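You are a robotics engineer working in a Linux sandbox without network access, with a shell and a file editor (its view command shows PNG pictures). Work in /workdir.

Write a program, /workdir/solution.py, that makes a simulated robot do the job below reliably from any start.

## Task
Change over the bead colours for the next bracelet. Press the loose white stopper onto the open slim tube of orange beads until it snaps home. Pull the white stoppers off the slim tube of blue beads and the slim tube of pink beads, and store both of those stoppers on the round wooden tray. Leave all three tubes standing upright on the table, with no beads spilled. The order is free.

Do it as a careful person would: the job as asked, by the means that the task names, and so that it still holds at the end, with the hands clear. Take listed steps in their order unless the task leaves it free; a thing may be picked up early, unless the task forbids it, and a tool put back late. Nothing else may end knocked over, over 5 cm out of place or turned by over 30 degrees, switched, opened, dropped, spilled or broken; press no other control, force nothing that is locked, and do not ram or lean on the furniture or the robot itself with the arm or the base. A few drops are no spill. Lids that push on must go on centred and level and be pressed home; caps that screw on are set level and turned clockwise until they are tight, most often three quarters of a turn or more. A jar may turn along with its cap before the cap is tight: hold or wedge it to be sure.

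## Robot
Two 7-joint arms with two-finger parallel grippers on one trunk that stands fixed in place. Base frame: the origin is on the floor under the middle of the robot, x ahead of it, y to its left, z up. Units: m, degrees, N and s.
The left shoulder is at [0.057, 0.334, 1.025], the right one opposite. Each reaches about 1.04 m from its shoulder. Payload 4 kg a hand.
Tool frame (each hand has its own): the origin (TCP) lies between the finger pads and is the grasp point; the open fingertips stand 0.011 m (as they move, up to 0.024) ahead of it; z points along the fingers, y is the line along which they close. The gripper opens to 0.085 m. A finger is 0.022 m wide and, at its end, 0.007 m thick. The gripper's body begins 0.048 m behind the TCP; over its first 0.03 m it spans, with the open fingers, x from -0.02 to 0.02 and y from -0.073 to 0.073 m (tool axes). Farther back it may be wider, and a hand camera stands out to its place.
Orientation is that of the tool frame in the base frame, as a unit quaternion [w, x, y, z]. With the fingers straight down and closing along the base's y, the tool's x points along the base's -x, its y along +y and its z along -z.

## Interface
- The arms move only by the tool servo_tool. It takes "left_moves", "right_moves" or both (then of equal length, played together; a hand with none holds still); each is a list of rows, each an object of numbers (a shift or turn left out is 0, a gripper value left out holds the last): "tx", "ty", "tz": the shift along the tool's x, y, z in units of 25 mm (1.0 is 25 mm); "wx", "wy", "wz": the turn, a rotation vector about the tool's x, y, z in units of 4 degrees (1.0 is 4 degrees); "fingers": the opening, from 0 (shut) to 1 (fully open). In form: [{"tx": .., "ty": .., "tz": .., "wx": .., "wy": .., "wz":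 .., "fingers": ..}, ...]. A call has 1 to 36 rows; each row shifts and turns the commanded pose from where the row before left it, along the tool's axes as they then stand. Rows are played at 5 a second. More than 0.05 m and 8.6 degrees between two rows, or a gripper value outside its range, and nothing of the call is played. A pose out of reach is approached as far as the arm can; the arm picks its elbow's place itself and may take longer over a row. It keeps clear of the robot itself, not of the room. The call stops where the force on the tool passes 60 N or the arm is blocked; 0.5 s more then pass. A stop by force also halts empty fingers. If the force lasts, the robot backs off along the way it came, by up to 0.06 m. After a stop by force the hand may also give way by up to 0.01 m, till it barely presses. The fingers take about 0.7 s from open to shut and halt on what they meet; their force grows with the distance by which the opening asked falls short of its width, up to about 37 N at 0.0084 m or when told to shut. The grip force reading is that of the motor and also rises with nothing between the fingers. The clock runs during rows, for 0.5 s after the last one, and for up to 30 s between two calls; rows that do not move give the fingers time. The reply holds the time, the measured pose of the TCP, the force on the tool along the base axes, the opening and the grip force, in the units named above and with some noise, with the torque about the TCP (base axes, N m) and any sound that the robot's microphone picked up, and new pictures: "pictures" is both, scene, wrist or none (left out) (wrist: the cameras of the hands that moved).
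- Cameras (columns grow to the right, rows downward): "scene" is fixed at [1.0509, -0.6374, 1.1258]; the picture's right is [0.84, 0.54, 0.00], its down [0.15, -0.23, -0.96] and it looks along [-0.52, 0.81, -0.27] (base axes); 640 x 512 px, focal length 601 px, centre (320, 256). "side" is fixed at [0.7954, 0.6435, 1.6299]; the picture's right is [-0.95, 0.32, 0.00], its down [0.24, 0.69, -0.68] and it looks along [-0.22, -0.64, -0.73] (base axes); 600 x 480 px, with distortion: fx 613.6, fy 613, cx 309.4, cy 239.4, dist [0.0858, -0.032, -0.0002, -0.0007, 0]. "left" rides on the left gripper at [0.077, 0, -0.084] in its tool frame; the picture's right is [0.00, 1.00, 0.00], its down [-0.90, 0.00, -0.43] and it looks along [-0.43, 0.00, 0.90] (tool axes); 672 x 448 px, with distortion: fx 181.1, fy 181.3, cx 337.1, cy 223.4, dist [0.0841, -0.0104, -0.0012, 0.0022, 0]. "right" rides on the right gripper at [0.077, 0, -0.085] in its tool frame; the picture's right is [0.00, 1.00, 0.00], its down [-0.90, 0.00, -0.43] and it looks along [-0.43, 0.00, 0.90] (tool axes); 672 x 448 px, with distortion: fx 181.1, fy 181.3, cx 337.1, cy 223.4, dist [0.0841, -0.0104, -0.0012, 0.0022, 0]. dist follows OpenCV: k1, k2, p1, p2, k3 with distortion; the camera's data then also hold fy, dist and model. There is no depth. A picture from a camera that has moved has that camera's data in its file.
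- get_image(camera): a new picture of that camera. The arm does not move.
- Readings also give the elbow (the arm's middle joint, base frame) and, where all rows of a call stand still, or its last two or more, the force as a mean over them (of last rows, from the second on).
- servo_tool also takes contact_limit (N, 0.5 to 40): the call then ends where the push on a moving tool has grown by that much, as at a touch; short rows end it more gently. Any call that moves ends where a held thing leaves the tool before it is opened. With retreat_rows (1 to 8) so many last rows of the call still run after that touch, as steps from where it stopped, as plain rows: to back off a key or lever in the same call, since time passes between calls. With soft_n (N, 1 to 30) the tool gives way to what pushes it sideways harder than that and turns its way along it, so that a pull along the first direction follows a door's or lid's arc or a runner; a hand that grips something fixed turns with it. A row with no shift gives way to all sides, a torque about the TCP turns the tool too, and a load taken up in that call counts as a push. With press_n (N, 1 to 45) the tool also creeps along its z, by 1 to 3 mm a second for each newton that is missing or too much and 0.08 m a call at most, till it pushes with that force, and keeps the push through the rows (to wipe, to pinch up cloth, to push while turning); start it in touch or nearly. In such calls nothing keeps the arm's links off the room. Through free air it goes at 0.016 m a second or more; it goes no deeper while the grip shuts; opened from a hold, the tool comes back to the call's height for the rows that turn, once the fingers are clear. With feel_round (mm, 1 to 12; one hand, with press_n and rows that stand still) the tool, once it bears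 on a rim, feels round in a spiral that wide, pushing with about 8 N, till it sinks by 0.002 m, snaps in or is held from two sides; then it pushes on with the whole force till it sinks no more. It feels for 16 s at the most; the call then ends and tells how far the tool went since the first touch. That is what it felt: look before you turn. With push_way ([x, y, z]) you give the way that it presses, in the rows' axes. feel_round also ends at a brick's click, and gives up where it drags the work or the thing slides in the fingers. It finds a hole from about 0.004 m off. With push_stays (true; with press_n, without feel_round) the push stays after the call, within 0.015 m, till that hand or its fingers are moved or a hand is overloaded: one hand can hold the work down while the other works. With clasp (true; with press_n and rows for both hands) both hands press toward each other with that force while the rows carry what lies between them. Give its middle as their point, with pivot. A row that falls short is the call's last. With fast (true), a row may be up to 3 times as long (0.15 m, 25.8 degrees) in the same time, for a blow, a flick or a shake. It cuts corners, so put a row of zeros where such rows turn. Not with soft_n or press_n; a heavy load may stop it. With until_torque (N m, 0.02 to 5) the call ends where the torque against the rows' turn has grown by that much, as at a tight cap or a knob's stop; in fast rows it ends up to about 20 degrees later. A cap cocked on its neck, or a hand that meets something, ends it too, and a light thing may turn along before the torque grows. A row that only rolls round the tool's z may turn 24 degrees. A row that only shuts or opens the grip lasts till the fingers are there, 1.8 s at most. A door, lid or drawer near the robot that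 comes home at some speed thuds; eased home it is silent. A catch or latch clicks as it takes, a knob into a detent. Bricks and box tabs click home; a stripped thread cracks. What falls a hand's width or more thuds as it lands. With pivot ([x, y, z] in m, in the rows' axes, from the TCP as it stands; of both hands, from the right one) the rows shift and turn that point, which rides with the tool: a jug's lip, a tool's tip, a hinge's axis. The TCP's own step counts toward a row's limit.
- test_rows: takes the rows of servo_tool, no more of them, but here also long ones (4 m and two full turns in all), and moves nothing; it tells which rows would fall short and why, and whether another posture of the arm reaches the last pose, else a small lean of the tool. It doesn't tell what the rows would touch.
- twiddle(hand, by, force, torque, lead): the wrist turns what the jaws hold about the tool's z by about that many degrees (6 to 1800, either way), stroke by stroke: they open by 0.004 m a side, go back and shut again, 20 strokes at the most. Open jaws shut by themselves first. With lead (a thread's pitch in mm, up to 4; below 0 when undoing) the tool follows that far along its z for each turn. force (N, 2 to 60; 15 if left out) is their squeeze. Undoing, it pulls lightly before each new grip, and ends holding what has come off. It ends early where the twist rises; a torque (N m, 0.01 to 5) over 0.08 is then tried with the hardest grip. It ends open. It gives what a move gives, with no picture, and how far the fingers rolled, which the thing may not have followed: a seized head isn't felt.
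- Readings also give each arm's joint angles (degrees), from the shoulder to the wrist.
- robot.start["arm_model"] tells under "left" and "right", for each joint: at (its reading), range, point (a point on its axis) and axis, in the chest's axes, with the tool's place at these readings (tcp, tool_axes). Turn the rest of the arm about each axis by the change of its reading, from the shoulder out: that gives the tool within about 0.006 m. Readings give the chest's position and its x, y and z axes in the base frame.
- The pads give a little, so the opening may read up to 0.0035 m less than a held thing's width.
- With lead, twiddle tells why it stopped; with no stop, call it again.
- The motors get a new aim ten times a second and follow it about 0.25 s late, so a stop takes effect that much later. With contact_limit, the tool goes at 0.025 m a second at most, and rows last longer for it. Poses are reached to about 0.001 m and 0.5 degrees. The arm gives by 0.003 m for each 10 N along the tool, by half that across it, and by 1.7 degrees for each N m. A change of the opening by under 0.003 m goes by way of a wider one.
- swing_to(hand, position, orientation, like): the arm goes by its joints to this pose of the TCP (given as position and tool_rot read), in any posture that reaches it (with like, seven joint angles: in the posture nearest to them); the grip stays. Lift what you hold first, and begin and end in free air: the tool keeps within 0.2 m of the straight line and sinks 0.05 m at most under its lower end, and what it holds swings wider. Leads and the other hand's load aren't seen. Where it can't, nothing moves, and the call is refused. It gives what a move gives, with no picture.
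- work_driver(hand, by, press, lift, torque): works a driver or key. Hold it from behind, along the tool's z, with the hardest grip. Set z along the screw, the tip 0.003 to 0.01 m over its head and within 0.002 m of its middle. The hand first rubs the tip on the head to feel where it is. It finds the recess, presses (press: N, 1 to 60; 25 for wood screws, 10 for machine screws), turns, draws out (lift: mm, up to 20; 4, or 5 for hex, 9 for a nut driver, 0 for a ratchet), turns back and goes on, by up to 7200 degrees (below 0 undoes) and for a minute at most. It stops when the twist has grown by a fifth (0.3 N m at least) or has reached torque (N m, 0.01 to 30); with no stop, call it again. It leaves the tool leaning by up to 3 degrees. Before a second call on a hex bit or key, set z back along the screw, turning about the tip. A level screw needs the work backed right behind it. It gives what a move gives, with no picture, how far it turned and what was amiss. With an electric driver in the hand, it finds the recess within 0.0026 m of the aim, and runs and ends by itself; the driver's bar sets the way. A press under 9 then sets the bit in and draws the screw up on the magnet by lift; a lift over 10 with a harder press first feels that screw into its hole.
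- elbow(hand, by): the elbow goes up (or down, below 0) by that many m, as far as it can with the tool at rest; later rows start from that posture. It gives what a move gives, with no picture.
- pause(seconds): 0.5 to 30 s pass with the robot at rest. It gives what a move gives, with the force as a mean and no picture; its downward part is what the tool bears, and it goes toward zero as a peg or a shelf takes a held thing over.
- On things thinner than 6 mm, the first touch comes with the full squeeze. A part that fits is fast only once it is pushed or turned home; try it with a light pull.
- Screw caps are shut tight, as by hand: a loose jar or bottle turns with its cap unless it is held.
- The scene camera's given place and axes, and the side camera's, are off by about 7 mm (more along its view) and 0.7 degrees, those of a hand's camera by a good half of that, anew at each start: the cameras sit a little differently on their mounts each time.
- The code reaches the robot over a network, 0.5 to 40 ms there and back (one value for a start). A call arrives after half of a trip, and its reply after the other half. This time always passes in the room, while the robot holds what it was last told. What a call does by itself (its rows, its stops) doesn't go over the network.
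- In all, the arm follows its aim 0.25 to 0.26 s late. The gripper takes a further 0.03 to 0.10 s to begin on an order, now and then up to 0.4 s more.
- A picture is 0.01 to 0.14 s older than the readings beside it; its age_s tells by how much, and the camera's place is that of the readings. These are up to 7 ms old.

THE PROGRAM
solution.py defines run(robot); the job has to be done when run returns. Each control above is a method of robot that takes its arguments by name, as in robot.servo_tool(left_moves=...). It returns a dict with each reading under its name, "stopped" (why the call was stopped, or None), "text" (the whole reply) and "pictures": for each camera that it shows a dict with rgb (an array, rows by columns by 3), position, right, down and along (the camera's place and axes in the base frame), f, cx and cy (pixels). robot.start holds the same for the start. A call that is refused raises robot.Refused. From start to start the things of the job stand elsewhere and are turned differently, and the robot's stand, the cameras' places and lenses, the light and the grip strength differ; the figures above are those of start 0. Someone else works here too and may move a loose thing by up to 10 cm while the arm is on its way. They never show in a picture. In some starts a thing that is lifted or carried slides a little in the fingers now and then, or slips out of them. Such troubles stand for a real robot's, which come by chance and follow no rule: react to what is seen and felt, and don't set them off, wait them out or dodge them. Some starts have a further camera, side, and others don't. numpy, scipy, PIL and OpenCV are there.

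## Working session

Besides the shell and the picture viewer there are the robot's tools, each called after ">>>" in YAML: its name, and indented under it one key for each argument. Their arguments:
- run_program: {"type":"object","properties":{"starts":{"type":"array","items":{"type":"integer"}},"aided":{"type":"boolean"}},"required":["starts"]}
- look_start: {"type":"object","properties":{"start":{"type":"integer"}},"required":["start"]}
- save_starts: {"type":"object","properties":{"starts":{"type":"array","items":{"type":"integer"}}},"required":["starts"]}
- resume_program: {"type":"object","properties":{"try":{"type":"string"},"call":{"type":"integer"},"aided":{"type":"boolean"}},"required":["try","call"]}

Start 0 reads:
time_s: 0.0
left_position: [0.5232, 0.3456, 1.0208]
left_tool_rot: [0.0, 0.0, 1.0, 0.0]
left_force: [-1.1, 0.2, 0.4]
left_wrist_torque: [0.01, -0.01, -0.01]
left_width: 0.085
left_gripper_force: 0.0
left_joint angles: [-36.7, 34.0, -59.9, 81.7, 29.4, 80.9, 156.5]
left_elbow: [0.241, 0.4739, 1.3767]
right_position: [0.4476, -0.1053, 1.0847]
right_tool_rot: [0.0, 0.0, 1.0, 0.0]
right_force: [0.1, -0.1, -0.3]
right_wrist_torque: [0.0, -0.01, -0.02]
right_width: 0.0853
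right_gripper_force: 0.0
right_joint angles: [13.7, 20.6, -24.6, 75.9, 8.5, 85.3, 142.5]
right_elbow: [0.2025, -0.3033, 1.4218]
chest position: [-0.0001, -0.0001, 1.0248]
chest axes: [[1.0, -0.0002, 0.0], [0.0002, 1.0, 0.0], [0.0, 0.0, 1.0]]
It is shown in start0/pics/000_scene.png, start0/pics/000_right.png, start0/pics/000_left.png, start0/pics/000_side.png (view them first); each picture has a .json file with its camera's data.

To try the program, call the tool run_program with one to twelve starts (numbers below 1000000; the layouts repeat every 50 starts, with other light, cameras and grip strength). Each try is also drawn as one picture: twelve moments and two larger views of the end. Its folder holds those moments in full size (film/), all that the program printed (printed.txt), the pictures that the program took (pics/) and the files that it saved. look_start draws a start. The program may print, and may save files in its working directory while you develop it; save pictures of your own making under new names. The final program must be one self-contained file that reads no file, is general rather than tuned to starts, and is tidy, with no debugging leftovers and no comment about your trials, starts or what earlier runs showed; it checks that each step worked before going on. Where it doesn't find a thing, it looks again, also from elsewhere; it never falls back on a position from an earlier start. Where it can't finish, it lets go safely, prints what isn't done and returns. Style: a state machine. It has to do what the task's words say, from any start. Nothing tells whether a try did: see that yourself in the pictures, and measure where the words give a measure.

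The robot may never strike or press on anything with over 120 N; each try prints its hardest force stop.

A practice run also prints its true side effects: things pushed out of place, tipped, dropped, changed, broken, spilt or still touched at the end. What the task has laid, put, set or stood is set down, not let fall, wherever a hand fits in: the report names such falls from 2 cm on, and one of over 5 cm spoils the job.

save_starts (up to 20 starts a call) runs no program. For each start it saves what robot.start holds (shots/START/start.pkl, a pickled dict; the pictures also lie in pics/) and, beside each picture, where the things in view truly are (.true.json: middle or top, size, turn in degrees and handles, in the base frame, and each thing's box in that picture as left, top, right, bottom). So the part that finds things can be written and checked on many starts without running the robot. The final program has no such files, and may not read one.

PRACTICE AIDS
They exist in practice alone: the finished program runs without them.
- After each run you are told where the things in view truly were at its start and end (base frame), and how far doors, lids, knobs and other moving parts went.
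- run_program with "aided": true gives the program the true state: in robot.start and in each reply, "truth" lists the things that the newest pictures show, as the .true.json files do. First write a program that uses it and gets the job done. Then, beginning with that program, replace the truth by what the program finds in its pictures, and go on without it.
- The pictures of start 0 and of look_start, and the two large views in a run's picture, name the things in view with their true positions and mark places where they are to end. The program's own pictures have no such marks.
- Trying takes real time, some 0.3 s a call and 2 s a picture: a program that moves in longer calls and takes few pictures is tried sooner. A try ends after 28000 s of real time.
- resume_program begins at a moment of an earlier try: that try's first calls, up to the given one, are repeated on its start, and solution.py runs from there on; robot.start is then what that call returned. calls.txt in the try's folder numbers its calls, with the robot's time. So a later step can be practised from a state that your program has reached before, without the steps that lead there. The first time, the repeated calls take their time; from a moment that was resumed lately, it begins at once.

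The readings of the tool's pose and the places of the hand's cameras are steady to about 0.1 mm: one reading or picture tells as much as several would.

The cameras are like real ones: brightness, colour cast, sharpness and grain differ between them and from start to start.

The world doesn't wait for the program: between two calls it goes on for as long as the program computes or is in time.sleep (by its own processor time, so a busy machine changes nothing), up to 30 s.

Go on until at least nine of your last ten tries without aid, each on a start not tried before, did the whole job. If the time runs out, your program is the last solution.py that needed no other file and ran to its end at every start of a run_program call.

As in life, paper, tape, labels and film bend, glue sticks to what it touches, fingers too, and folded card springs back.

```bash
cd /workdir; ls -laR . | head -50; cat start0/pics/*.json; nproc; free -g; python3 -c "import cv2, scipy, numpy, sys; print(cv2.__version__, scipy.__version__, numpy.__version__, sys.version)"
```

```text
.:
total 16
drwxr-xr-x  4 agent agent 4096 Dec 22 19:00 .
drwxr-xr-x 22 root  root  4096 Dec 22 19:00 ..
drwxr-xr-x  2 agent agent 4096 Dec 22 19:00 pics
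drwxr-xr-x  3 agent agent 4096 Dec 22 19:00 start0

./pics:
total 8
drwxr-xr-x 2 agent agent 4096 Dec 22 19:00 .
drwxr-xr-x 4 agent agent 4096 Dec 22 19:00 ..

./start0:
total 12
drwxr-xr-x 3 agent agent 4096 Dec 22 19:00 .
drwxr-xr-x 4 agent agent 4096 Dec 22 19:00 ..
drwxr-xr-x 2 agent agent 4096 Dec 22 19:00 pics

./start0/pics:
total 1600
drwxr-xr-x 2 agent agent   4096 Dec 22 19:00 .
drwxr-xr-x 3 agent agent   4096 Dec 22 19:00 ..
-rw-r--r-- 1 agent agent    275 Jan  1  1970 000_left.json
-rw-r--r-- 1 agent agent 372956 Jan  1  1970 000_left.png
-rw-r--r-- 1 agent agent    275 Jan  1  1970 000_right.json
-rw-r--r-- 1 agent agent 383145 Jan  1  1970 000_right.png
-rw-r--r-- 1 agent agent    198 Jan  1  1970 000_scene.json
-rw-r--r-- 1 agent agent 440056 Jan  1  1970 000_scene.png
-rw-r--r-- 1 agent agent    276 Jan  1  1970 000_side.json
-rw-r--r-- 1 agent agent 406302 Jan  1  1970 000_side.png
{"position": [0.4467, 0.3453, 1.1049], "right": [-0.0002, 1.0, 0.0009], "down": [0.9025, -0.0002, 0.4306], "along": [0.4306, 0.0008, -0.9025], "f": 181.1, "cx": 337.1, "cy": 223.4, "fy": 181.3, "dist": [0.0841, -0.0104, -0.0012, 0.0022, 0], "model": "radial", "age_s": 0.109}{"position": [0.3714, -0.1051, 1.1696], "right": [0.0003, 1.0, 0.0009], "down": [0.9028, -0.0007, 0.4301], "along": [0.4301, 0.0006, -0.9028], "f": 181.1, "cx": 337.1, "cy": 223.4, "fy": 181.3, "dist": [0.0841, -0.0104, -0.0012, 0.0022, 0], "model": "radial", "age_s": 0.119}{"position": [1.0509, -0.6374, 1.1258], "right": [0.8431, 0.5377, 0.0], "down": [0.1452, -0.2276, -0.9629], "along": [-0.5178, 0.8118, -0.2699], "f": 601.4, "cx": 320.0, "cy": 256.0, "age_s": 0.091}{"position": [0.7954, 0.6435, 1.6299], "right": [-0.9458, 0.3247, 0.0], "down": [0.2385, 0.695, -0.6783], "along": [-0.2202, -0.6416, -0.7348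], "f": 613.6, "cx": 309.4, "cy": 239.4, "fy": 613.0, "dist": [0.0858, -0.032, -0.0002, -0.0007, 0], "model": "radial", "age_s": 0.109}2
               total        used        free      shared  buff/cache   available
Mem:               3           0           3           0           0           3
Swap:              0           0           0
4.12.0 1.16.1 2.3.5 3.13.15 (main, Aug  5 2026, 12:25:43) [GCC 15.3.0]
```

View /workdir/start0/pics/000_scene.png

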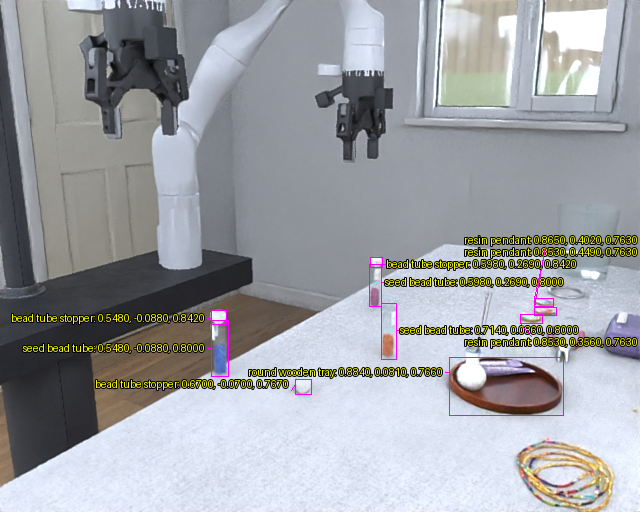

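View /workdir/start0/pics/000_right.png

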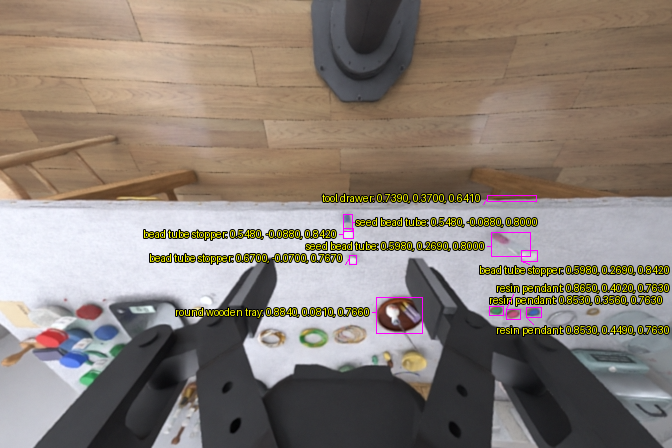

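View /workdir/start0/pics/000_left.png

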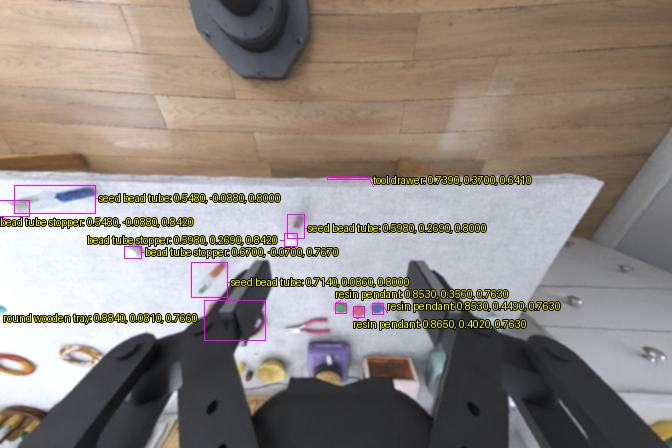

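View /workdir/start0/pics/000_side.png

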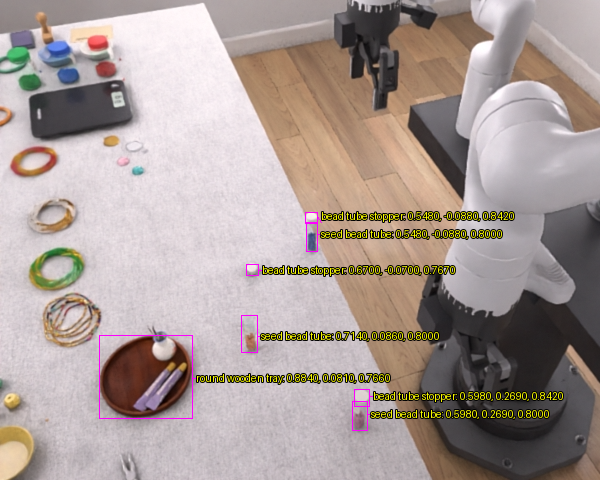

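>>> save_starts:
  starts: [0,1,2,3,4,5,6,7,8,9,10,11,12,13,14,15,16,17,18,19]

```text
shots/0: start.pkl, pics/000_scene.true.json, pics/000_right.true.json, pics/000_left.true.json, pics/000_side.true.json
shots/1: start.pkl, pics/000_scene.true.json, pics/000_right.true.json, pics/000_left.true.json, pics/000_side.true.json
shots/2: start.pkl, pics/000_scene.true.json, pics/000_right.true.json, pics/000_left.true.json, pics/000_side.true.json
shots/3: start.pkl, pics/000_scene.true.json, pics/000_right.true.json, pics/000_left.true.json, pics/000_side.true.json
shots/4: start.pkl, pics/000_scene.true.json, pics/000_right.true.json, pics/000_left.true.json, pics/000_side.true.json
shots/5: start.pkl, pics/000_scene.true.json, pics/000_right.true.json, pics/000_left.true.json, pics/000_side.true.json
shots/6: start.pkl, pics/000_scene.true.json, pics/000_right.true.json, pics/000_left.true.json, pics/000_side.true.json
shots/7: start.pkl, pics/000_scene.true.json, pics/000_right.true.json, pics/000_left.true.json, pics/000_side.true.json
shots/8: start.pkl, pics/000_scene.true.json, pics/000_right.true.json, pics/000_left.true.json, pics/000_side.true.json
shots/9: start.pkl, pics/000_scene.true.json, pics/000_right.true.json, pics/000_left.true.json, pics/000_side.true.json
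shots/10: start.pkl, pics/000_scene.true.json, pics/000_right.true.json, pics/000_left.true.json, pics/000_side.true.json
shots/11: start.pkl, pics/000_scene.true.json, pics/000_right.true.json, pics/000_left.true.json, pics/000_side.true.json
shots/12: start.pkl, pics/000_scene.true.json, pics/000_right.true.json, pics/000_left.true.json, pics/000_side.true.json
shots/13: start.pkl, pics/000_scene.true.json, pics/000_right.true.json, pics/000_left.true.json, pics/000_side.true.json
shots/14: start.pkl, pics/000_scene.true.json, pics/000_right.true.json, pics/000_left.true.json, pics/000_side.true.json
shots/15: start.pkl, pics/000_scene.true.json, pics/000_right.true.json, pics/000_left.true.json, pics/000_side.true.json
shots/16: start.pkl, pics/000_scene.true.json, pics/000_right.true.json, pics/000_left.true.json, pics/000_side.true.json
shots/17: start.pkl, pics/000_scene.true.json, pics/000_right.true.json, pics/000_left.true.json, pics/000_side.true.json
shots/18: start.pkl, pics/000_scene.true.json, pics/000_right.true.json, pics/000_left.true.json, pics/000_side.true.json
shots/19: start.pkl, pics/000_scene.true.json, pics/000_right.true.json, pics/000_left.true.json, pics/000_side.true.json
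```

>>> save_starts:
  starts: [20,21,22,23,24,25,26,27,28,29,30,31,32,33,34,35,36,37,38,39]

```text
shots/20: start.pkl, pics/000_scene.true.json, pics/000_right.true.json, pics/000_left.true.json, pics/000_side.true.json
shots/21: start.pkl, pics/000_scene.true.json, pics/000_right.true.json, pics/000_left.true.json, pics/000_side.true.json
shots/22: start.pkl, pics/000_scene.true.json, pics/000_right.true.json, pics/000_left.true.json, pics/000_side.true.json
shots/23: start.pkl, pics/000_scene.true.json, pics/000_right.true.json, pics/000_left.true.json, pics/000_side.true.json
shots/24: start.pkl, pics/000_scene.true.json, pics/000_right.true.json, pics/000_left.true.json, pics/000_side.true.json
shots/25: start.pkl, pics/000_scene.true.json, pics/000_right.true.json, pics/000_left.true.json, pics/000_side.true.json
shots/26: start.pkl, pics/000_scene.true.json, pics/000_right.true.json, pics/000_left.true.json, pics/000_side.true.json
shots/27: start.pkl, pics/000_scene.true.json, pics/000_right.true.json, pics/000_left.true.json, pics/000_side.true.json
shots/28: start.pkl, pics/000_scene.true.json, pics/000_right.true.json, pics/000_left.true.json, pics/000_side.true.json
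shots/29: start.pkl, pics/000_scene.true.json, pics/000_right.true.json, pics/000_left.true.json, pics/000_side.true.json
shots/30: start.pkl, pics/000_scene.true.json, pics/000_right.true.json, pics/000_left.true.json, pics/000_side.true.json
shots/31: start.pkl, pics/000_scene.true.json, pics/000_right.true.json, pics/000_left.true.json, pics/000_side.true.json
shots/32: start.pkl, pics/000_scene.true.json, pics/000_right.true.json, pics/000_left.true.json, pics/000_side.true.json
shots/33: start.pkl, pics/000_scene.true.json, pics/000_right.true.json, pics/000_left.true.json, pics/000_side.true.json
shots/34: start.pkl, pics/000_scene.true.json, pics/000_right.true.json, pics/000_left.true.json, pics/000_side.true.json
shots/35: start.pkl, pics/000_scene.true.json, pics/000_right.true.json, pics/000_left.true.json, pics/000_side.true.json
shots/36: start.pkl, pics/000_scene.true.json, pics/000_right.true.json, pics/000_left.true.json, pics/000_side.true.json
shots/37: start.pkl, pics/000_scene.true.json, pics/000_right.true.json, pics/000_left.true.json, pics/000_side.true.json
shots/38: start.pkl, pics/000_scene.true.json, pics/000_right.true.json, pics/000_left.true.json, pics/000_side.true.json
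shots/39: start.pkl, pics/000_scene.true.json, pics/000_right.true.json, pics/000_left.true.json, pics/000_side.true.json
```

```bash
cd /workdir; ls -R shots/0; cat shots/0/pics/000_scene.true.json; echo; cat shots/0/pics/000_left.true.json; python3 -c "
import pickle
d=pickle.load(open('shots/0/start.pkl','rb'))
for k,v in d.items():
    if k=='pictures':
        for c,p in v.items(): print(c,{a:(b if a!='rgb' else b.shape) for a,b in p.items()})
    else: print(k,repr(v))
"
```

```text
shots/0:
pics
start.pkl

shots/0/pics:
000_left.json
000_left.png
000_left.true.json
000_right.json
000_right.png
000_right.true.json
000_scene.json
000_scene.png
000_scene.true.json
000_side.json
000_side.png
000_side.true.json
{"time_s": 0.0, "things": [{"name": "seed bead tube", "centre": [0.714, 0.086, 0.8], "size": [0.019, 0.019, 0.08], "yaw": 108.0, "tilt": 0, "foot_top_z": [0.76, 0.84], "box": [381, 303, 396, 359]}, {"name": "seed bead tube", "centre": [0.548, -0.088, 0.8], "size": [0.019, 0.019, 0.08], "yaw": -64.0, "tilt": 0, "foot_top_z": [0.76, 0.84], "box": [211, 320, 228, 376]}, {"name": "round wooden tray", "centre": [0.884, 0.081, 0.766], "size": [0.14, 0.14, 0.012], "yaw": -150.0, "tilt": 0, "foot_top_z": [0.76, 0.772], "box": [449, 357, 563, 415]}, {"name": "seed bead tube", "centre": [0.598, 0.269, 0.8], "size": [0.019, 0.019, 0.08], "yaw": 83.0, "tilt": 0, "foot_top_z": [0.76, 0.84], "box": [369, 264, 381, 306]}, {"name": "bead tube stopper", "centre": [0.598, 0.269, 0.842], "size": [0.02, 0.02, 0.014], "yaw": 83.0, "tilt": 0, "foot_top_z": [0.835, 0.849], "box": [370, 257, 382, 267]}, {"name": "bead tube stopper", "centre": [0.548, -0.088, 0.842], "size": [0.02, 0.02, 0.014], "yaw": -64.0, "tilt": 0, "foot_top_z": [0.835, 0.849], "box": [211, 310, 226, 324]}, {"name":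 "bead tube stopper", "centre": [0.67, -0.07, 0.767], "size": [0.02, 0.02, 0.014], "yaw": -90.0, "tilt": 0, "foot_top_z": [0.76, 0.774], "box": [295, 379, 311, 394]}, {"name": "resin pendant", "centre": [0.853, 0.356, 0.763], "size": [0.03, 0.036, 0.006], "yaw": -60.0, "tilt": 0, "foot_top_z": [0.76, 0.766], "box": [520, 314, 542, 323]}, {"name": "resin pendant", "centre": [0.853, 0.449, 0.763], "size": [0.03, 0.036, 0.006], "yaw": -110.0, "tilt": 0, "foot_top_z": [0.76, 0.766], "box": [534, 298, 553, 306]}, {"name": "resin pendant", "centre": [0.865, 0.402, 0.763], "size": [0.03, 0.036, 0.006], "yaw": -85.0, "tilt": 0, "foot_top_z": [0.76, 0.766], "box": [534, 307, 556, 315]}, {"name": "tool drawer", "centre": [0.739, 0.37, 0.641], "handles": [[0.54, 0.37, 0.652]], "moves": "slides", "axis": [-1.0, 0.0, 0.0], "now": 0.0, "shut_open": [0.0, 0.32]}]}
{"time_s": 0.0, "things": [{"name": "seed bead tube", "centre": [0.714, 0.086, 0.8], "size": [0.019, 0.019, 0.08], "yaw": 108.0, "tilt": 0, "foot_top_z": [0.76, 0.84], "box": [191, 262, 227, 297]}, {"name": "seed bead tube", "centre": [0.548, -0.088, 0.8], "size": [0.019, 0.019, 0.08], "yaw": -64.0, "tilt": 0, "foot_top_z": [0.76, 0.84], "box": [14, 185, 95, 213]}, {"name": "round wooden tray", "centre": [0.884, 0.081, 0.766], "size": [0.14, 0.14, 0.012], "yaw": -150.0, "tilt": 0, "foot_top_z": [0.76, 0.772], "box": [204, 300, 265, 340]}, {"name": "seed bead tube", "centre": [0.598, 0.269, 0.8], "size": [0.019, 0.019, 0.08], "yaw": 83.0, "tilt": 0, "foot_top_z": [0.76, 0.84], "box": [287, 214, 304, 238]}, {"name": "bead tube stopper", "centre": [0.598, 0.269, 0.842], "size": [0.02, 0.02, 0.014], "yaw": 83.0, "tilt": 0, "foot_top_z": [0.835, 0.849], "box": [284, 233, 297, 246]}, {"name": "bead tube stopper", "centre": [0.548,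 -0.088, 0.842], "size": [0.02, 0.02, 0.014], "yaw": -64.0, "tilt": 0, "foot_top_z": [0.835, 0.849], "box": [-2, 200, 29, 216]}, {"name": "bead tube stopper", "centre": [0.67, -0.07, 0.767], "size": [0.02, 0.02, 0.014], "yaw": -90.0, "tilt": 0, "foot_top_z": [0.76, 0.774], "box": [124, 246, 141, 258]}, {"name": "resin pendant", "centre": [0.853, 0.356, 0.763], "size": [0.03, 0.036, 0.006], "yaw": -60.0, "tilt": 0, "foot_top_z": [0.76, 0.766], "box": [335, 303, 346, 313]}, {"name": "resin pendant", "centre": [0.853, 0.449, 0.763], "size": [0.03, 0.036, 0.006], "yaw": -110.0, "tilt": 0, "foot_top_z": [0.76, 0.766], "box": [372, 303, 383, 314]}, {"name": "resin pendant", "centre": [0.865, 0.402, 0.763], "size": [0.03, 0.036, 0.006], "yaw": -85.0, "tilt": 0, "foot_top_z": [0.76, 0.766], "box": [353, 306, 364, 317]}, {"name": "tool drawer", "centre": [0.739, 0.37, 0.641], "handles": [[0.54, 0.37, 0.652]], "moves": "slides", "axis": [-1.0, 0.0, 0.0], "now": 0.0, "shut_open": [0.0, 0.32], "box": [327, 177, 369, 179]}]}stopped None
text 'time_s: 0.0\nleft_position: [0.5232, 0.3456, 1.0208]\nleft_tool_rot: [0.0, 0.0, 1.0, 0.0]\nleft_force: [-1.1, 0.2, 0.4]\nleft_wrist_torque: [0.01, -0.01, -0.01]\nleft_width: 0.085\nleft_gripper_force: 0.0\nleft_joint angles: [-36.7, 34.0, -59.9, 81.7, 29.4, 80.9, 156.5]\nleft_elbow: [0.241, 0.4739, 1.3767]\nright_position: [0.4476, -0.1053, 1.0847]\nright_tool_rot: [0.0, 0.0, 1.0, 0.0]\nright_force: [0.1, -0.1, -0.3]\nright_wrist_torque: [0.0, -0.01, -0.02]\nright_width: 0.0853\nright_gripper_force: 0.0\nright_joint angles: [13.7, 20.6, -24.6, 75.9, 8.5, 85.3, 142.5]\nright_elbow: [0.2025, -0.3033, 1.4218]\nchest position: [-0.0001, -0.0001, 1.0248]\nchest axes: [[1.0, -0.0002, 0.0], [0.0002, 1.0, 0.0], [0.0, 0.0, 1.0]]'
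time_s 0.0
left_position [0.5232, 0.3456, 1.0208]
left_tool_rot [0.0, 0.0, 1.0, 0.0]
left_force [-1.1, 0.2, 0.4]
left_wrist_torque [0.01, -0.01, -0.01]
left_width 0.085
left_gripper_force 0.0
left_joint angles [-36.7, 34.0, -59.9, 81.7, 29.4, 80.9, 156.5]
left_elbow [0.241, 0.4739, 1.3767]
right_position [0.4476, -0.1053, 1.0847]
right_tool_rot [0.0, 0.0, 1.0, 0.0]
right_force [0.1, -0.1, -0.3]
right_wrist_torque [0.0, -0.01, -0.02]
right_width 0.0853
right_gripper_force 0.0
right_joint angles [13.7, 20.6, -24.6, 75.9, 8.5, 85.3, 142.5]
right_elbow [0.2025, -0.3033, 1.4218]
chest position [-0.0001, -0.0001, 1.0248]
chest axes [[1.0, -0.0002, 0.0], [0.0002, 1.0, 0.0], [0.0, 0.0, 1.0]]
scene {'position': array([ 1.0509, -0.6374,  1.1258]), 'right': array([0.8431, 0.5377, 0.    ]), 'down': array([ 0.1452, -0.2276, -0.9629]), 'along': array([-0.5178,  0.8118, -0.2699]), 'f': 601.4, 'cx': 320.0, 'cy': 256.0, 'age_s': 0.091, 'rgb': (512, 640, 3)}
right {'position': array([ 0.3714, -0.1051,  1.1696]), 'right': array([3.e-04, 1.e+00, 9.e-04]), 'down': array([ 9.028e-01, -7.000e-04,  4.301e-01]), 'along': array([ 4.301e-01,  6.000e-04, -9.028e-01]), 'f': 181.1, 'cx': 337.1, 'cy': 223.4, 'fy': 181.3, 'dist': array([ 0.0841, -0.0104, -0.0012,  0.0022,  0.    ]), 'model': 'radial', 'age_s': 0.119, 'rgb': (448, 672, 3)}
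left {'position': array([0.4467, 0.3453, 1.1049]), 'right': array([-2.e-04,  1.e+00,  9.e-04]), 'down': array([ 9.025e-01, -2.000e-04,  4.306e-01]), 'along': array([ 4.306e-01,  8.000e-04, -9.025e-01]), 'f': 181.1, 'cx': 337.1, 'cy': 223.4, 'fy': 181.3, 'dist': array([ 0.0841, -0.0104, -0.0012,  0.0022,  0.    ]), 'model': 'radial', 'age_s': 0.109, 'rgb': (448, 672, 3)}
side {'position': array([0.7954, 0.6435, 1.6299]), 'right': array([-0.9458,  0.3247,  0.    ]), 'down': array([ 0.2385,  0.695 , -0.6783]), 'along': array([-0.2202, -0.6416, -0.7348]), 'f': 613.6, 'cx': 309.4, 'cy': 239.4, 'fy': 613.0, 'dist': array([ 0.0858, -0.032 , -0.0002, -0.0007,  0.    ]), 'model': 'radial', 'age_s': 0.109, 'rgb': (480, 600, 3)}
arm_model {'left': {'at': [-36.67, 34.05, -59.93, 81.65, 29.39, 80.92, 156.54], 'range': [[-175.0, 175.0], [-126.0, 126.0], [-175.0, 175.0], [2.0, 145.0], [-175.0, 175.0], [-117.0, 117.0], [-175.0, 175.0]], 'point': [[0.06, 0.33, -0.1284], [0.0568, 0.3343, 0.0], [0.1475, 0.4098, 0.1743], [0.2402, 0.4748, 0.3517], [0.4273, 0.3876, 0.322], [0.5232, 0.3458, 0.3054], [0.5232, 0.3457, 0.1379]], 'axis': [[0.0, 0.0, -1.0], [-0.5972, 0.8021, 0.0], [0.4491, 0.3343, 0.8286], [0.2759, 0.8302, -0.4845], [0.906, -0.3929, -0.1573], [0.3979, 0.9174, 0.0002], [0.0006, 0.0, -1.0]], 'slides': [False, False, False, False, False, False, False], 'tcp': [0.5233, 0.3457, -0.0041], 'tool_axes': [[-1.0, -0.0003, -0.0006], [-0.0003, 1.0, 0.0], [0.0006, 0.0, -1.0]]}, 'right': {'at': [13.65, 20.63, -24.57, 75.88, 8.45, 85.25, 142.47], 'range': [[-175.0, 175.0], [-126.0, 126.0], [-175.0, 175.0], [2.0, 145.0], [-175.0, 175.0], [-117.0, 117.0], [-175.0, 175.0]], 'point': [[0.06, -0.33, -0.1284], [0.0613, -0.3352, 0.0], [0.1348, -0.3239, 0.1969], [0.2031, -0.3014, 0.3947], [0.364, -0.1698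, 0.3784], [0.4477, -0.1054, 0.3697], [0.4476, -0.1052, 0.2023]], 'axis': [[0.0, 0.0, 1.0], [-0.236, 0.9718, 0.0], [-0.3424, -0.0832, -0.9359], [-0.5928, 0.7919, 0.1465], [-0.7904, -0.6069, 0.0825], [-0.609, 0.7932, 0.0], [-0.0002, -0.0002, 1.0]], 'slides': [False, False, False, False, False, False, False], 'tcp': [0.4476, -0.1052, 0.0602], 'tool_axes': [[-1.0, 0.0001, -0.0002], [0.0001, 1.0, 0.0002], [0.0002, 0.0002, -1.0]]}}
```

```bash
cd /workdir; mkdir -p dev; cat > dev/summ.py <<'E'
import pickle, json, glob, numpy as np
for s in range(40):
    d=pickle.load(open(f'shots/{s}/start.pkl','rb'))
    th={}
    for f in glob.glob(f'shots/{s}/pics/*.true.json'):
        for t in json.load(open(f))['things']:
            th[(t['name'],tuple(t['centre']))]=t
    print(s, 'L',d['left_position'],'R',d['right_position'],'chest',d['chest position'], d['left_tool_rot'], 'scene',d['scene']['position'], 'side' in d and d['side']['position'])
    for (n,c),t in sorted(th.items()):
        if 'pendant' in n or 'drawer' in n: continue
        print('    ',n,c,t.get('size'),t.get('tilt'),t.get('foot_top_z'))
E
python3 dev/summ.py | head -150
```

```text
Traceback (most recent call last):
  File "/workdir/dev/summ.py", line 8, in <module>
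    print(s, 'L',d['left_position'],'R',d['right_position'],'chest',d['chest position'], d['left_tool_rot'], 'scene',d['scene']['position'], 'side' in d and d['side']['position'])
                                                                                                                     ~^^^^^^^^^
KeyError: 'scene'
```

```bash
cd /workdir; cat > dev/mont.py <<'E'
import cv2, numpy as np, sys
def mont(files,out,cols=3,scale=1.0):
    ims=[cv2.imread(f) for f in files]
    h=max(i.shape[0] for i in ims); w=max(i.shape[1] for i in ims)
    rows=(len(ims)+cols-1)//cols
    M=np.zeros((rows*h,cols*w,3),np.uint8)
    for k,i in enumerate(ims):
        r,c=divmod(k,cols); M[r*h:r*h+i.shape[0],c*w:c*w+i.shape[1]]=i
        cv2.putText(M,files[k][-28:],(c*w+4,r*h+16),0,0.5,(0,0,255),1)
    if scale!=1: M=cv2.resize(M,None,fx=scale,fy=scale,interpolation=cv2.INTER_AREA)
    cv2.imwrite(out,M)
if __name__=='__main__':
    mont(sys.argv[4:],sys.argv[1],int(sys.argv[2]),float(sys.argv[3]))
E
python3 dev/mont.py dev/m1.png 3 1 shots/{0,1,2,3,4,5,6,7,8}/pics/000_scene.png; python3 dev/mont.py dev/m2.png 3 1 shots/{0,1,2,3,4,5,6,7,8}/pics/000_side.png
```

```text
(no output)
```

```bash
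cd /workdir; sed -i "s/d\['scene'\]/d['pictures']['scene']/; s/'side' in d and d\['side'\]/'side' in d['pictures'] and d['pictures']['side']/" dev/summ.py; python3 dev/summ.py | head -130
```

```text
0 L [0.5232, 0.3456, 1.0208] R [0.4476, -0.1053, 1.0847] chest [-0.0001, -0.0001, 1.0248] [0.0, 0.0, 1.0, 0.0] scene [ 1.0509 -0.6374  1.1258] [0.7954 0.6435 1.6299]
     bead tube stopper (0.548, -0.088, 0.842) [0.02, 0.02, 0.014] 0 [0.835, 0.849]
     bead tube stopper (0.598, 0.269, 0.842) [0.02, 0.02, 0.014] 0 [0.835, 0.849]
     bead tube stopper (0.67, -0.07, 0.767) [0.02, 0.02, 0.014] 0 [0.76, 0.774]
     round wooden tray (0.884, 0.081, 0.766) [0.14, 0.14, 0.012] 0 [0.76, 0.772]
     seed bead tube (0.548, -0.088, 0.8) [0.019, 0.019, 0.08] 0 [0.76, 0.84]
     seed bead tube (0.598, 0.269, 0.8) [0.019, 0.019, 0.08] 0 [0.76, 0.84]
     seed bead tube (0.714, 0.086, 0.8) [0.019, 0.019, 0.08] 0 [0.76, 0.84]
1 L [0.4792, 0.2559, 1.0689] R [0.447, -0.1078, 1.0808] chest [-0.0, -0.0001, 1.0248] [0.0, 0.0, 1.0, 0.0] scene [ 0.7766 -0.6667  1.2807] [1.1378 0.3898 1.5033]
     bead tube stopper (0.574, 0.027, 0.842) [0.02, 0.02, 0.014] 0 [0.835, 0.849]
     bead tube stopper (0.62, -0.12, 0.767) [0.02, 0.02, 0.014] 0 [0.76, 0.774]
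     bead tube stopper (0.771, 0.241, 0.842) [0.02, 0.02, 0.014] 0 [0.835, 0.849]
     round wooden tray (0.834, 0.031, 0.766) [0.14, 0.14, 0.012] 0 [0.76, 0.772]
     seed bead tube (0.57, -0.052, 0.8) [0.019, 0.019, 0.08] 0 [0.76, 0.84]
     seed bead tube (0.574, 0.027, 0.8) [0.019, 0.019, 0.08] 0 [0.76, 0.84]
     seed bead tube (0.771, 0.241, 0.8) [0.019, 0.019, 0.08] 0 [0.76, 0.84]
2 L [0.4531, 0.0778, 1.0989] R [0.441, -0.3176, 1.0877] chest [-0.0001, 0.0, 1.0247] [0.0, 0.0, 1.0, -0.001] scene [ 0.902  -0.8184  1.2507] [0.6699 0.6277 1.3696]
     bead tube stopper (0.557, -0.114, 0.842) [0.02, 0.02, 0.014] 0 [0.835, 0.849]
     bead tube stopper (0.57, -0.17, 0.767) [0.02, 0.02, 0.014] 0 [0.76, 0.774]
     bead tube stopper (0.588, 0.135, 0.842) [0.02, 0.02, 0.014] 0 [0.835, 0.849]
     glue tube cap (0.728, -0.009, 0.77) [0.011, 0.011, 0.014] 91 [0.764, 0.776]
     glue tube cap (0.745, -0.015, 0.77) [0.011, 0.011, 0.014] 88 [0.764, 0.776]
     long beading needle (0.751, -0.036, 0.826) [0.001, 0.001, 0.127] 19 [0.766, 0.886]
     long beading needle (0.752, -0.037, 0.827) [0.001, 0.001, 0.127] 17 [0.766, 0.888]
     long beading needle (0.752, -0.036, 0.826) [0.001, 0.001, 0.127] 19 [0.766, 0.887]
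     long beading needle (0.755, -0.038, 0.827) [0.001, 0.001, 0.127] 17 [0.766, 0.888]
     round wooden tray (0.784, -0.019, 0.766) [0.14, 0.14, 0.012] 0 [0.76, 0.772]
     seed bead tube (0.557, -0.114, 0.8) [0.019, 0.019, 0.08] 0 [0.76, 0.84]
     seed bead tube (0.588, 0.135, 0.8) [0.019, 0.019, 0.08] 0 [0.76, 0.84]
     seed bead tube (0.644, -0.359, 0.8) [0.019, 0.019, 0.08] 0 [0.76, 0.84]
3 L [0.4753, 0.2635, 1.0946] R [0.4307, -0.1609, 1.0685] chest [0.0002, -0.0002, 1.0249] [0.001, 0.0, 1.0, 0.0] scene [ 0.8078 -0.7075  1.1141] [1.0034 0.6528 1.4748]
     bead tube stopper (0.617, -0.03, 0.842) [0.02, 0.02, 0.014] 0 [0.835, 0.849]
     bead tube stopper (0.67, -0.12, 0.767) [0.02, 0.02, 0.014] 0 [0.76, 0.774]
     bead tube stopper (0.679, 0.342, 0.842) [0.02, 0.02, 0.014] 0 [0.835, 0.849]
     round wooden tray (0.884, 0.031, 0.766) [0.14, 0.14, 0.012] 0 [0.76, 0.772]
     seed bead tube (0.617, -0.03, 0.8) [0.019, 0.019, 0.08] 0 [0.76, 0.84]
     seed bead tube (0.679, 0.342, 0.8) [0.019, 0.019, 0.08] 0 [0.76, 0.84]
     seed bead tube (0.902, -0.14, 0.8) [0.019, 0.019, 0.08] 0 [0.76, 0.84]
4 L [0.4689, 0.2744, 1.0526] R [0.4358, -0.1464, 1.0748] chest [-0.0, 0.0001, 1.0247] [0.0, 0.0, 1.0, 0.0] scene [ 0.953  -0.6572  1.1193] [0.8433 0.5852 1.5835]
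     bead tube stopper (0.649, 0.128, 0.842) [0.02, 0.02, 0.014] 0 [0.835, 0.849]
     bead tube stopper (0.67, -0.07, 0.767) [0.02, 0.02, 0.014] 0 [0.76, 0.774]
     bead tube stopper (0.726, 0.325, 0.842) [0.02, 0.02, 0.014] 0 [0.835, 0.849]
     round wooden tray (0.884, 0.081, 0.766) [0.14, 0.14, 0.012] 0 [0.76, 0.772]
     seed bead tube (0.649, 0.128, 0.8) [0.019, 0.019, 0.08] 0 [0.76, 0.84]
     seed bead tube (0.726, 0.325, 0.8) [0.019, 0.019, 0.08] 0 [0.76, 0.84]
     seed bead tube (0.761, -0.07, 0.8) [0.019, 0.019, 0.08] 0 [0.76, 0.84]
5 L [0.433, 0.1546, 1.0921] R [0.2692, -0.6046, 1.053] chest [0.0001, 0.0001, 1.0248] [0.0, 0.0, 1.0, 0.0] scene [ 0.956  -1.0795  1.18  ] [ 0.3369 -0.9366  1.5313]
     bead tube stopper (0.544, -0.003, 0.842) [0.02, 0.02, 0.014] 0 [0.835, 0.849]
     bead tube stopper (0.694, 0.141, 0.842) [0.02, 0.02, 0.014] 0 [0.835, 0.849]
     round wooden tray (0.834, -0.019, 0.766) [0.14, 0.14, 0.012] 0 [0.76, 0.772]
     seed bead tube (0.544, -0.003, 0.8) [0.019, 0.019, 0.08] 0 [0.76, 0.84]
     seed bead tube (0.689, -0.398, 0.8) [0.019, 0.019, 0.08] 0 [0.76, 0.84]
     seed bead tube (0.694, 0.141, 0.8) [0.019, 0.019, 0.08] 0 [0.76, 0.84]
6 L [0.4781, 0.2582, 1.0347] R [0.5142, -0.1762, 1.0235] chest [-0.0001, 0.0001, 1.0248] [0.0, 0.0, 1.0, 0.0] scene [1.279  0.4603 1.1423] [ 1.2688 -0.1525  1.385 ]
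     bead tube stopper (0.555, 0.19, 0.842) [0.02, 0.02, 0.014] 0 [0.835, 0.849]
     bead tube stopper (0.62, -0.07, 0.767) [0.02, 0.02, 0.014] 0 [0.76, 0.774]
     bead tube stopper (0.626, 0.231, 0.842) [0.02, 0.02, 0.014] 0 [0.835, 0.849]
     glue tube cap (0.778, 0.091, 0.77) [0.011, 0.011, 0.014] 91 [0.764, 0.776]
     long beading needle (0.801, 0.064, 0.826) [0.001, 0.001, 0.127] 19 [0.766, 0.886]
     long beading needle (0.802, 0.063, 0.827) [0.001, 0.001, 0.127] 17 [0.766, 0.888]
     long beading needle (0.802, 0.064, 0.826) [0.001, 0.001, 0.127] 19 [0.766, 0.887]
     long beading needle (0.805, 0.062, 0.827) [0.001, 0.001, 0.127] 17 [0.766, 0.888]
     polished cabochon stone (0.775, -0.42, 0.765) [0.025, 0.024, 0.009] 0 [0.76, 0.769]
     round wooden tray (0.834, 0.081, 0.766) [0.14, 0.14, 0.012] 0 [0.76, 0.772]
     seed bead tube (0.555, 0.19, 0.8) [0.019, 0.019, 0.08] 0 [0.76, 0.84]
     seed bead tube (0.581, -0.053, 0.8) [0.019, 0.019, 0.08] 0 [0.76, 0.84]
     seed bead tube (0.626, 0.231, 0.8) [0.019, 0.019, 0.08] 0 [0.76, 0.84]
     small flowered vase (0.799, 0.053, 0.789) [0.036, 0.036, 0.052] 0 [0.764, 0.815]
     small glue tube (0.807, 0.116, 0.771) [0.019, 0.013, 0.083] 91 [0.763, 0.779]
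7 L [0.4419, 0.1269, 1.0857] R [0.4214, -0.1839, 1.0815] chest [-0.0002, 0.0, 1.0247] [0.0, 0.0, 1.0, 0.0] scene [ 1.091  -0.5505  1.2213] [0.9201 0.4293 1.5612]
     bead tube stopper (0.57, -0.07, 0.767) [0.02, 0.02, 0.014] 0 [0.76, 0.774]
     bead tube stopper (0.591, -0.164, 0.842) [0.02, 0.02, 0.014] 0 [0.835, 0.849]
     bead tube stopper (0.627, 0.218, 0.842) [0.02, 0.02, 0.014] 0 [0.835, 0.849]
     glue tube cap (0.728, 0.091, 0.77) [0.011, 0.011, 0.014] 91 [0.764, 0.776]
     glue tube cap (0.745, 0.085, 0.77) [0.011, 0.011, 0.014] 88 [0.764, 0.776]
     long beading needle (0.752, 0.063, 0.827) [0.001, 0.001, 0.127] 17 [0.766, 0.888]
     long beading needle (0.752, 0.064, 0.826) [0.001, 0.001, 0.127] 19 [0.766, 0.887]
     long beading needle (0.755, 0.062, 0.827) [0.001, 0.001, 0.127] 17 [0.766, 0.888]
     round wooden tray (0.784, 0.081, 0.766) [0.14, 0.14, 0.012] 0 [0.76, 0.772]
     seed bead tube (0.591, -0.164, 0.8) [0.019, 0.019, 0.08] 0 [0.76, 0.84]
     seed bead tube (0.627, 0.218, 0.8) [0.019, 0.019, 0.08] 0 [0.76, 0.84]
     seed bead tube (0.764, -0.076, 0.8) [0.019, 0.019, 0.08] 0 [0.76, 0.84]
     small flowered vase (0.749, 0.053, 0.789) [0.036, 0.036, 0.052] 0 [0.764, 0.815]
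     small glue tube (0.757, 0.116, 0.771) [0.019, 0.013, 0.083] 91 [0.763, 0.779]
8 L [0.4904, 0.2339, 1.0538] R [0.4331, -0.6221, 1.0382] chest [0.0001, -0.0001, 1.0248] [0.001, 0.0, 1.0, -0.002] scene [ 0.6449 -1.0805  1.2747] [ 1.2127 -0.8283  1.4549]
     bead tube stopper (0.655, 0.353, 0.842) [0.02, 0.02, 0.014] 0 [0.835, 0.849]
     bead tube stopper (0.695, 0.178, 0.842) [0.02, 0.02, 0.014] 0 [0.835, 0.849]
     round wooden tray (0.884, 0.031, 0.766) [0.14, 0.14, 0.012] 0 [0.76, 0.772]
     seed bead tube (0.655, 0.353, 0.8) [0.019, 0.019, 0.08] 0 [0.76, 0.84]
     seed bead tube (0.695, 0.178, 0.8) [0.019, 0.019, 0.08] 0 [0.76, 0.84]
     seed bead tube (0.776, -0.24, 0.8) [0.019, 0.019, 0.08] 0 [0.76, 0.84]
9 L [0.4394, 0.3204, 1.1209] R [0.4432, -0.1217, 1.0516] chest [0.0, -0.0, 1.0249] [0.001, 0.0, 1.0, 0.0] scene [ 0.8849 -0.6911  1.1166] [1.0282 0.5017 1.5717]
     bead tube stopper (0.495, 0.293, 0.842) [0.02, 0.02, 0.014] 0 [0.835, 0.849]
     bead tube stopper (0.523, 0.15, 0.842) [0.02, 0.02, 0.014] 0 [0.835, 0.849]
     bead tube stopper (0.62, -0.12, 0.767) [0.02, 0.02, 0.014] 0 [0.76, 0.774]
     long beading needle (0.801, 0.014, 0.826) [0.001, 0.001, 0.127] 19 [0.766, 0.886]
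     long beading needle (0.802, 0.013, 0.827) [0.001, 0.001, 0.127] 17 [0.766, 0.888]
     long beading needle (0.802, 0.014, 0.826) [0.001, 0.001, 0.127] 19 [0.766, 0.887]
     long beading needle (0.805, 0.012, 0.827) [0.001, 0.001, 0.127] 17 [0.766, 0.888]
     round wooden tray (0.834, 0.031, 0.766) [0.14, 0.14, 0.012] 0 [0.76, 0.772]
     seed bead tube (0.495, 0.293, 0.8) [0.019, 0.019, 0.08] 0 [0.76, 0.84]
     seed bead tube (0.523, 0.15, 0.8) [0.019, 0.019, 0.08] 0 [0.76, 0.84]
     seed bead tube (0.552, -0.014, 0.8) [0.019, 0.019, 0.08] 0 [0.76, 0.84]
10 L [0.4374, 0.142, 1.0611] R [0.4197, -0.1876, 1.0931] chest [-0.0, -0.0001, 1.0249] [0.0, 0.0, 1.0, 0.0] scene [0.9146 0.7141 1.0752] [ 1.1577 -0.4888  1.3487]
     bead tube stopper (0.62, -0.12, 0.767) [0.02, 0.02, 0.014] 0 [0.76, 0.774]
     bead tube stopper (0.672, -0.038, 0.842) [0.02, 0.02, 0.014] 0 [0.835, 0.849]
     bead tube stopper (0.687, 0.173, 0.842) [0.02, 0.02, 0.014] 0 [0.835, 0.849]
     round wooden tray (0.834, 0.031, 0.766) [0.14, 0.14, 0.012] 0 [0.76, 0.772]
     seed bead tube (0.672, -0.038, 0.8) [0.019, 0.019, 0.08] 0 [0.76, 0.84]
     seed bead tube (0.687, 0.173, 0.8) [0.019, 0.019, 0.08] 0 [0.76, 0.84]
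     seed bead tube (0.857, -0.21, 0.8) [0.019, 0.019, 0.08] 0 [0.76, 0.84]
11 L [0.4525, 0.0823, 1.0611] R [0.5095, -0.3665, 1.0432] chest [-0.0, 0.0, 1.0248] [0.0, 0.0, 1.0, 0.0] scene [0.908  0.6276 1.0734] [1.2234 0.217  1.3905]
     bead tube stopper (0.603, 0.023, 0.842) [0.02, 0.02, 0.014] 0 [0.835, 0.849]
     bead tube stopper (0.62, -0.12, 0.767) [0.02, 0.02, 0.014] 0 [0.76, 0.774]
     bead tube stopper (0.736, -0.116, 0.842) [0.02, 0.02, 0.014] 0 [0.835, 0.849]
     glue tube cap (0.778, 0.041, 0.77) [0.011, 0.011, 0.014] 91 [0.764, 0.776]
     long beading needle (0.801, 0.014, 0.826) [0.001, 0.001, 0.127] 19 [0.766, 0.886]
     long beading needle (0.802, 0.013, 0.827) [0.001, 0.001, 0.127] 17 [0.766, 0.888]
     long beading needle (0.802, 0.014, 0.826) [0.001, 0.001, 0.127] 19 [0.766, 0.887]
     long beading needle (0.805, 0.012, 0.827) [0.001, 0.001, 0.127] 17 [0.766, 0.888]
     polished cabochon stone (0.775, -0.47, 0.765) [0.025, 0.024, 0.009] 0 [0.76, 0.769]
     polished cabochon stone (0.8, -0.51, 0.765) [0.025, 0.024, 0.009] 0 [0.76, 0.769]
     round medallion blank (0.77, -0.555, 0.762) [0.034, 0.034, 0.004] 0 [0.76, 0.764]
     round wooden tray (0.834, 0.031, 0.766) [0.14, 0.14, 0.012] 0 [0.76, 0.772]
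     seed bead tube (0.603, 0.023, 0.8) [0.019, 0.019, 0.08] 0 [0.76, 0.84]
     seed bead tube (0.621, -0.156, 0.8) [0.019, 0.019, 0.08] 0 [0.76, 0.84]
     seed bead tube (0.736, -0.116, 0.8) [0.019, 0.019, 0.08] 0 [0.76, 0.84]
12 L [0.4871, 0.2412, 1.0232] R [0.417, -0.1939, 1.0744] chest [-0.0, -0.0001, 1.0247] [0.0, 0.0, 1.0, 0.0] scene [ 1.3268 -0.2281  1.24  ] [ 0.8308 -0.4356  1.5899]
     bead tube stopper (0.57, -0.12, 0.767) [0.02, 0.02, 0.014] 0 [0.76, 0.774]
     bead tube stopper (0.652, 0.104, 0.842) [0.02, 0.02, 0.014] 0 [0.835, 0.849]Traceback (most recent call last):
  File "/workdir/dev/summ.py", line 11, in <module>
    print('    ',n,c,t.get('size'),t.get('tilt'),t.get('foot_top_z'))
    ~~~~~^^^^^^^^^^^^^^^^^^^^^^^^^^^^^^^^^^^^^^^^^^^^^^^^^^^^^^^^^^^^
BrokenPipeError: [Errno 32] Broken pipe
```

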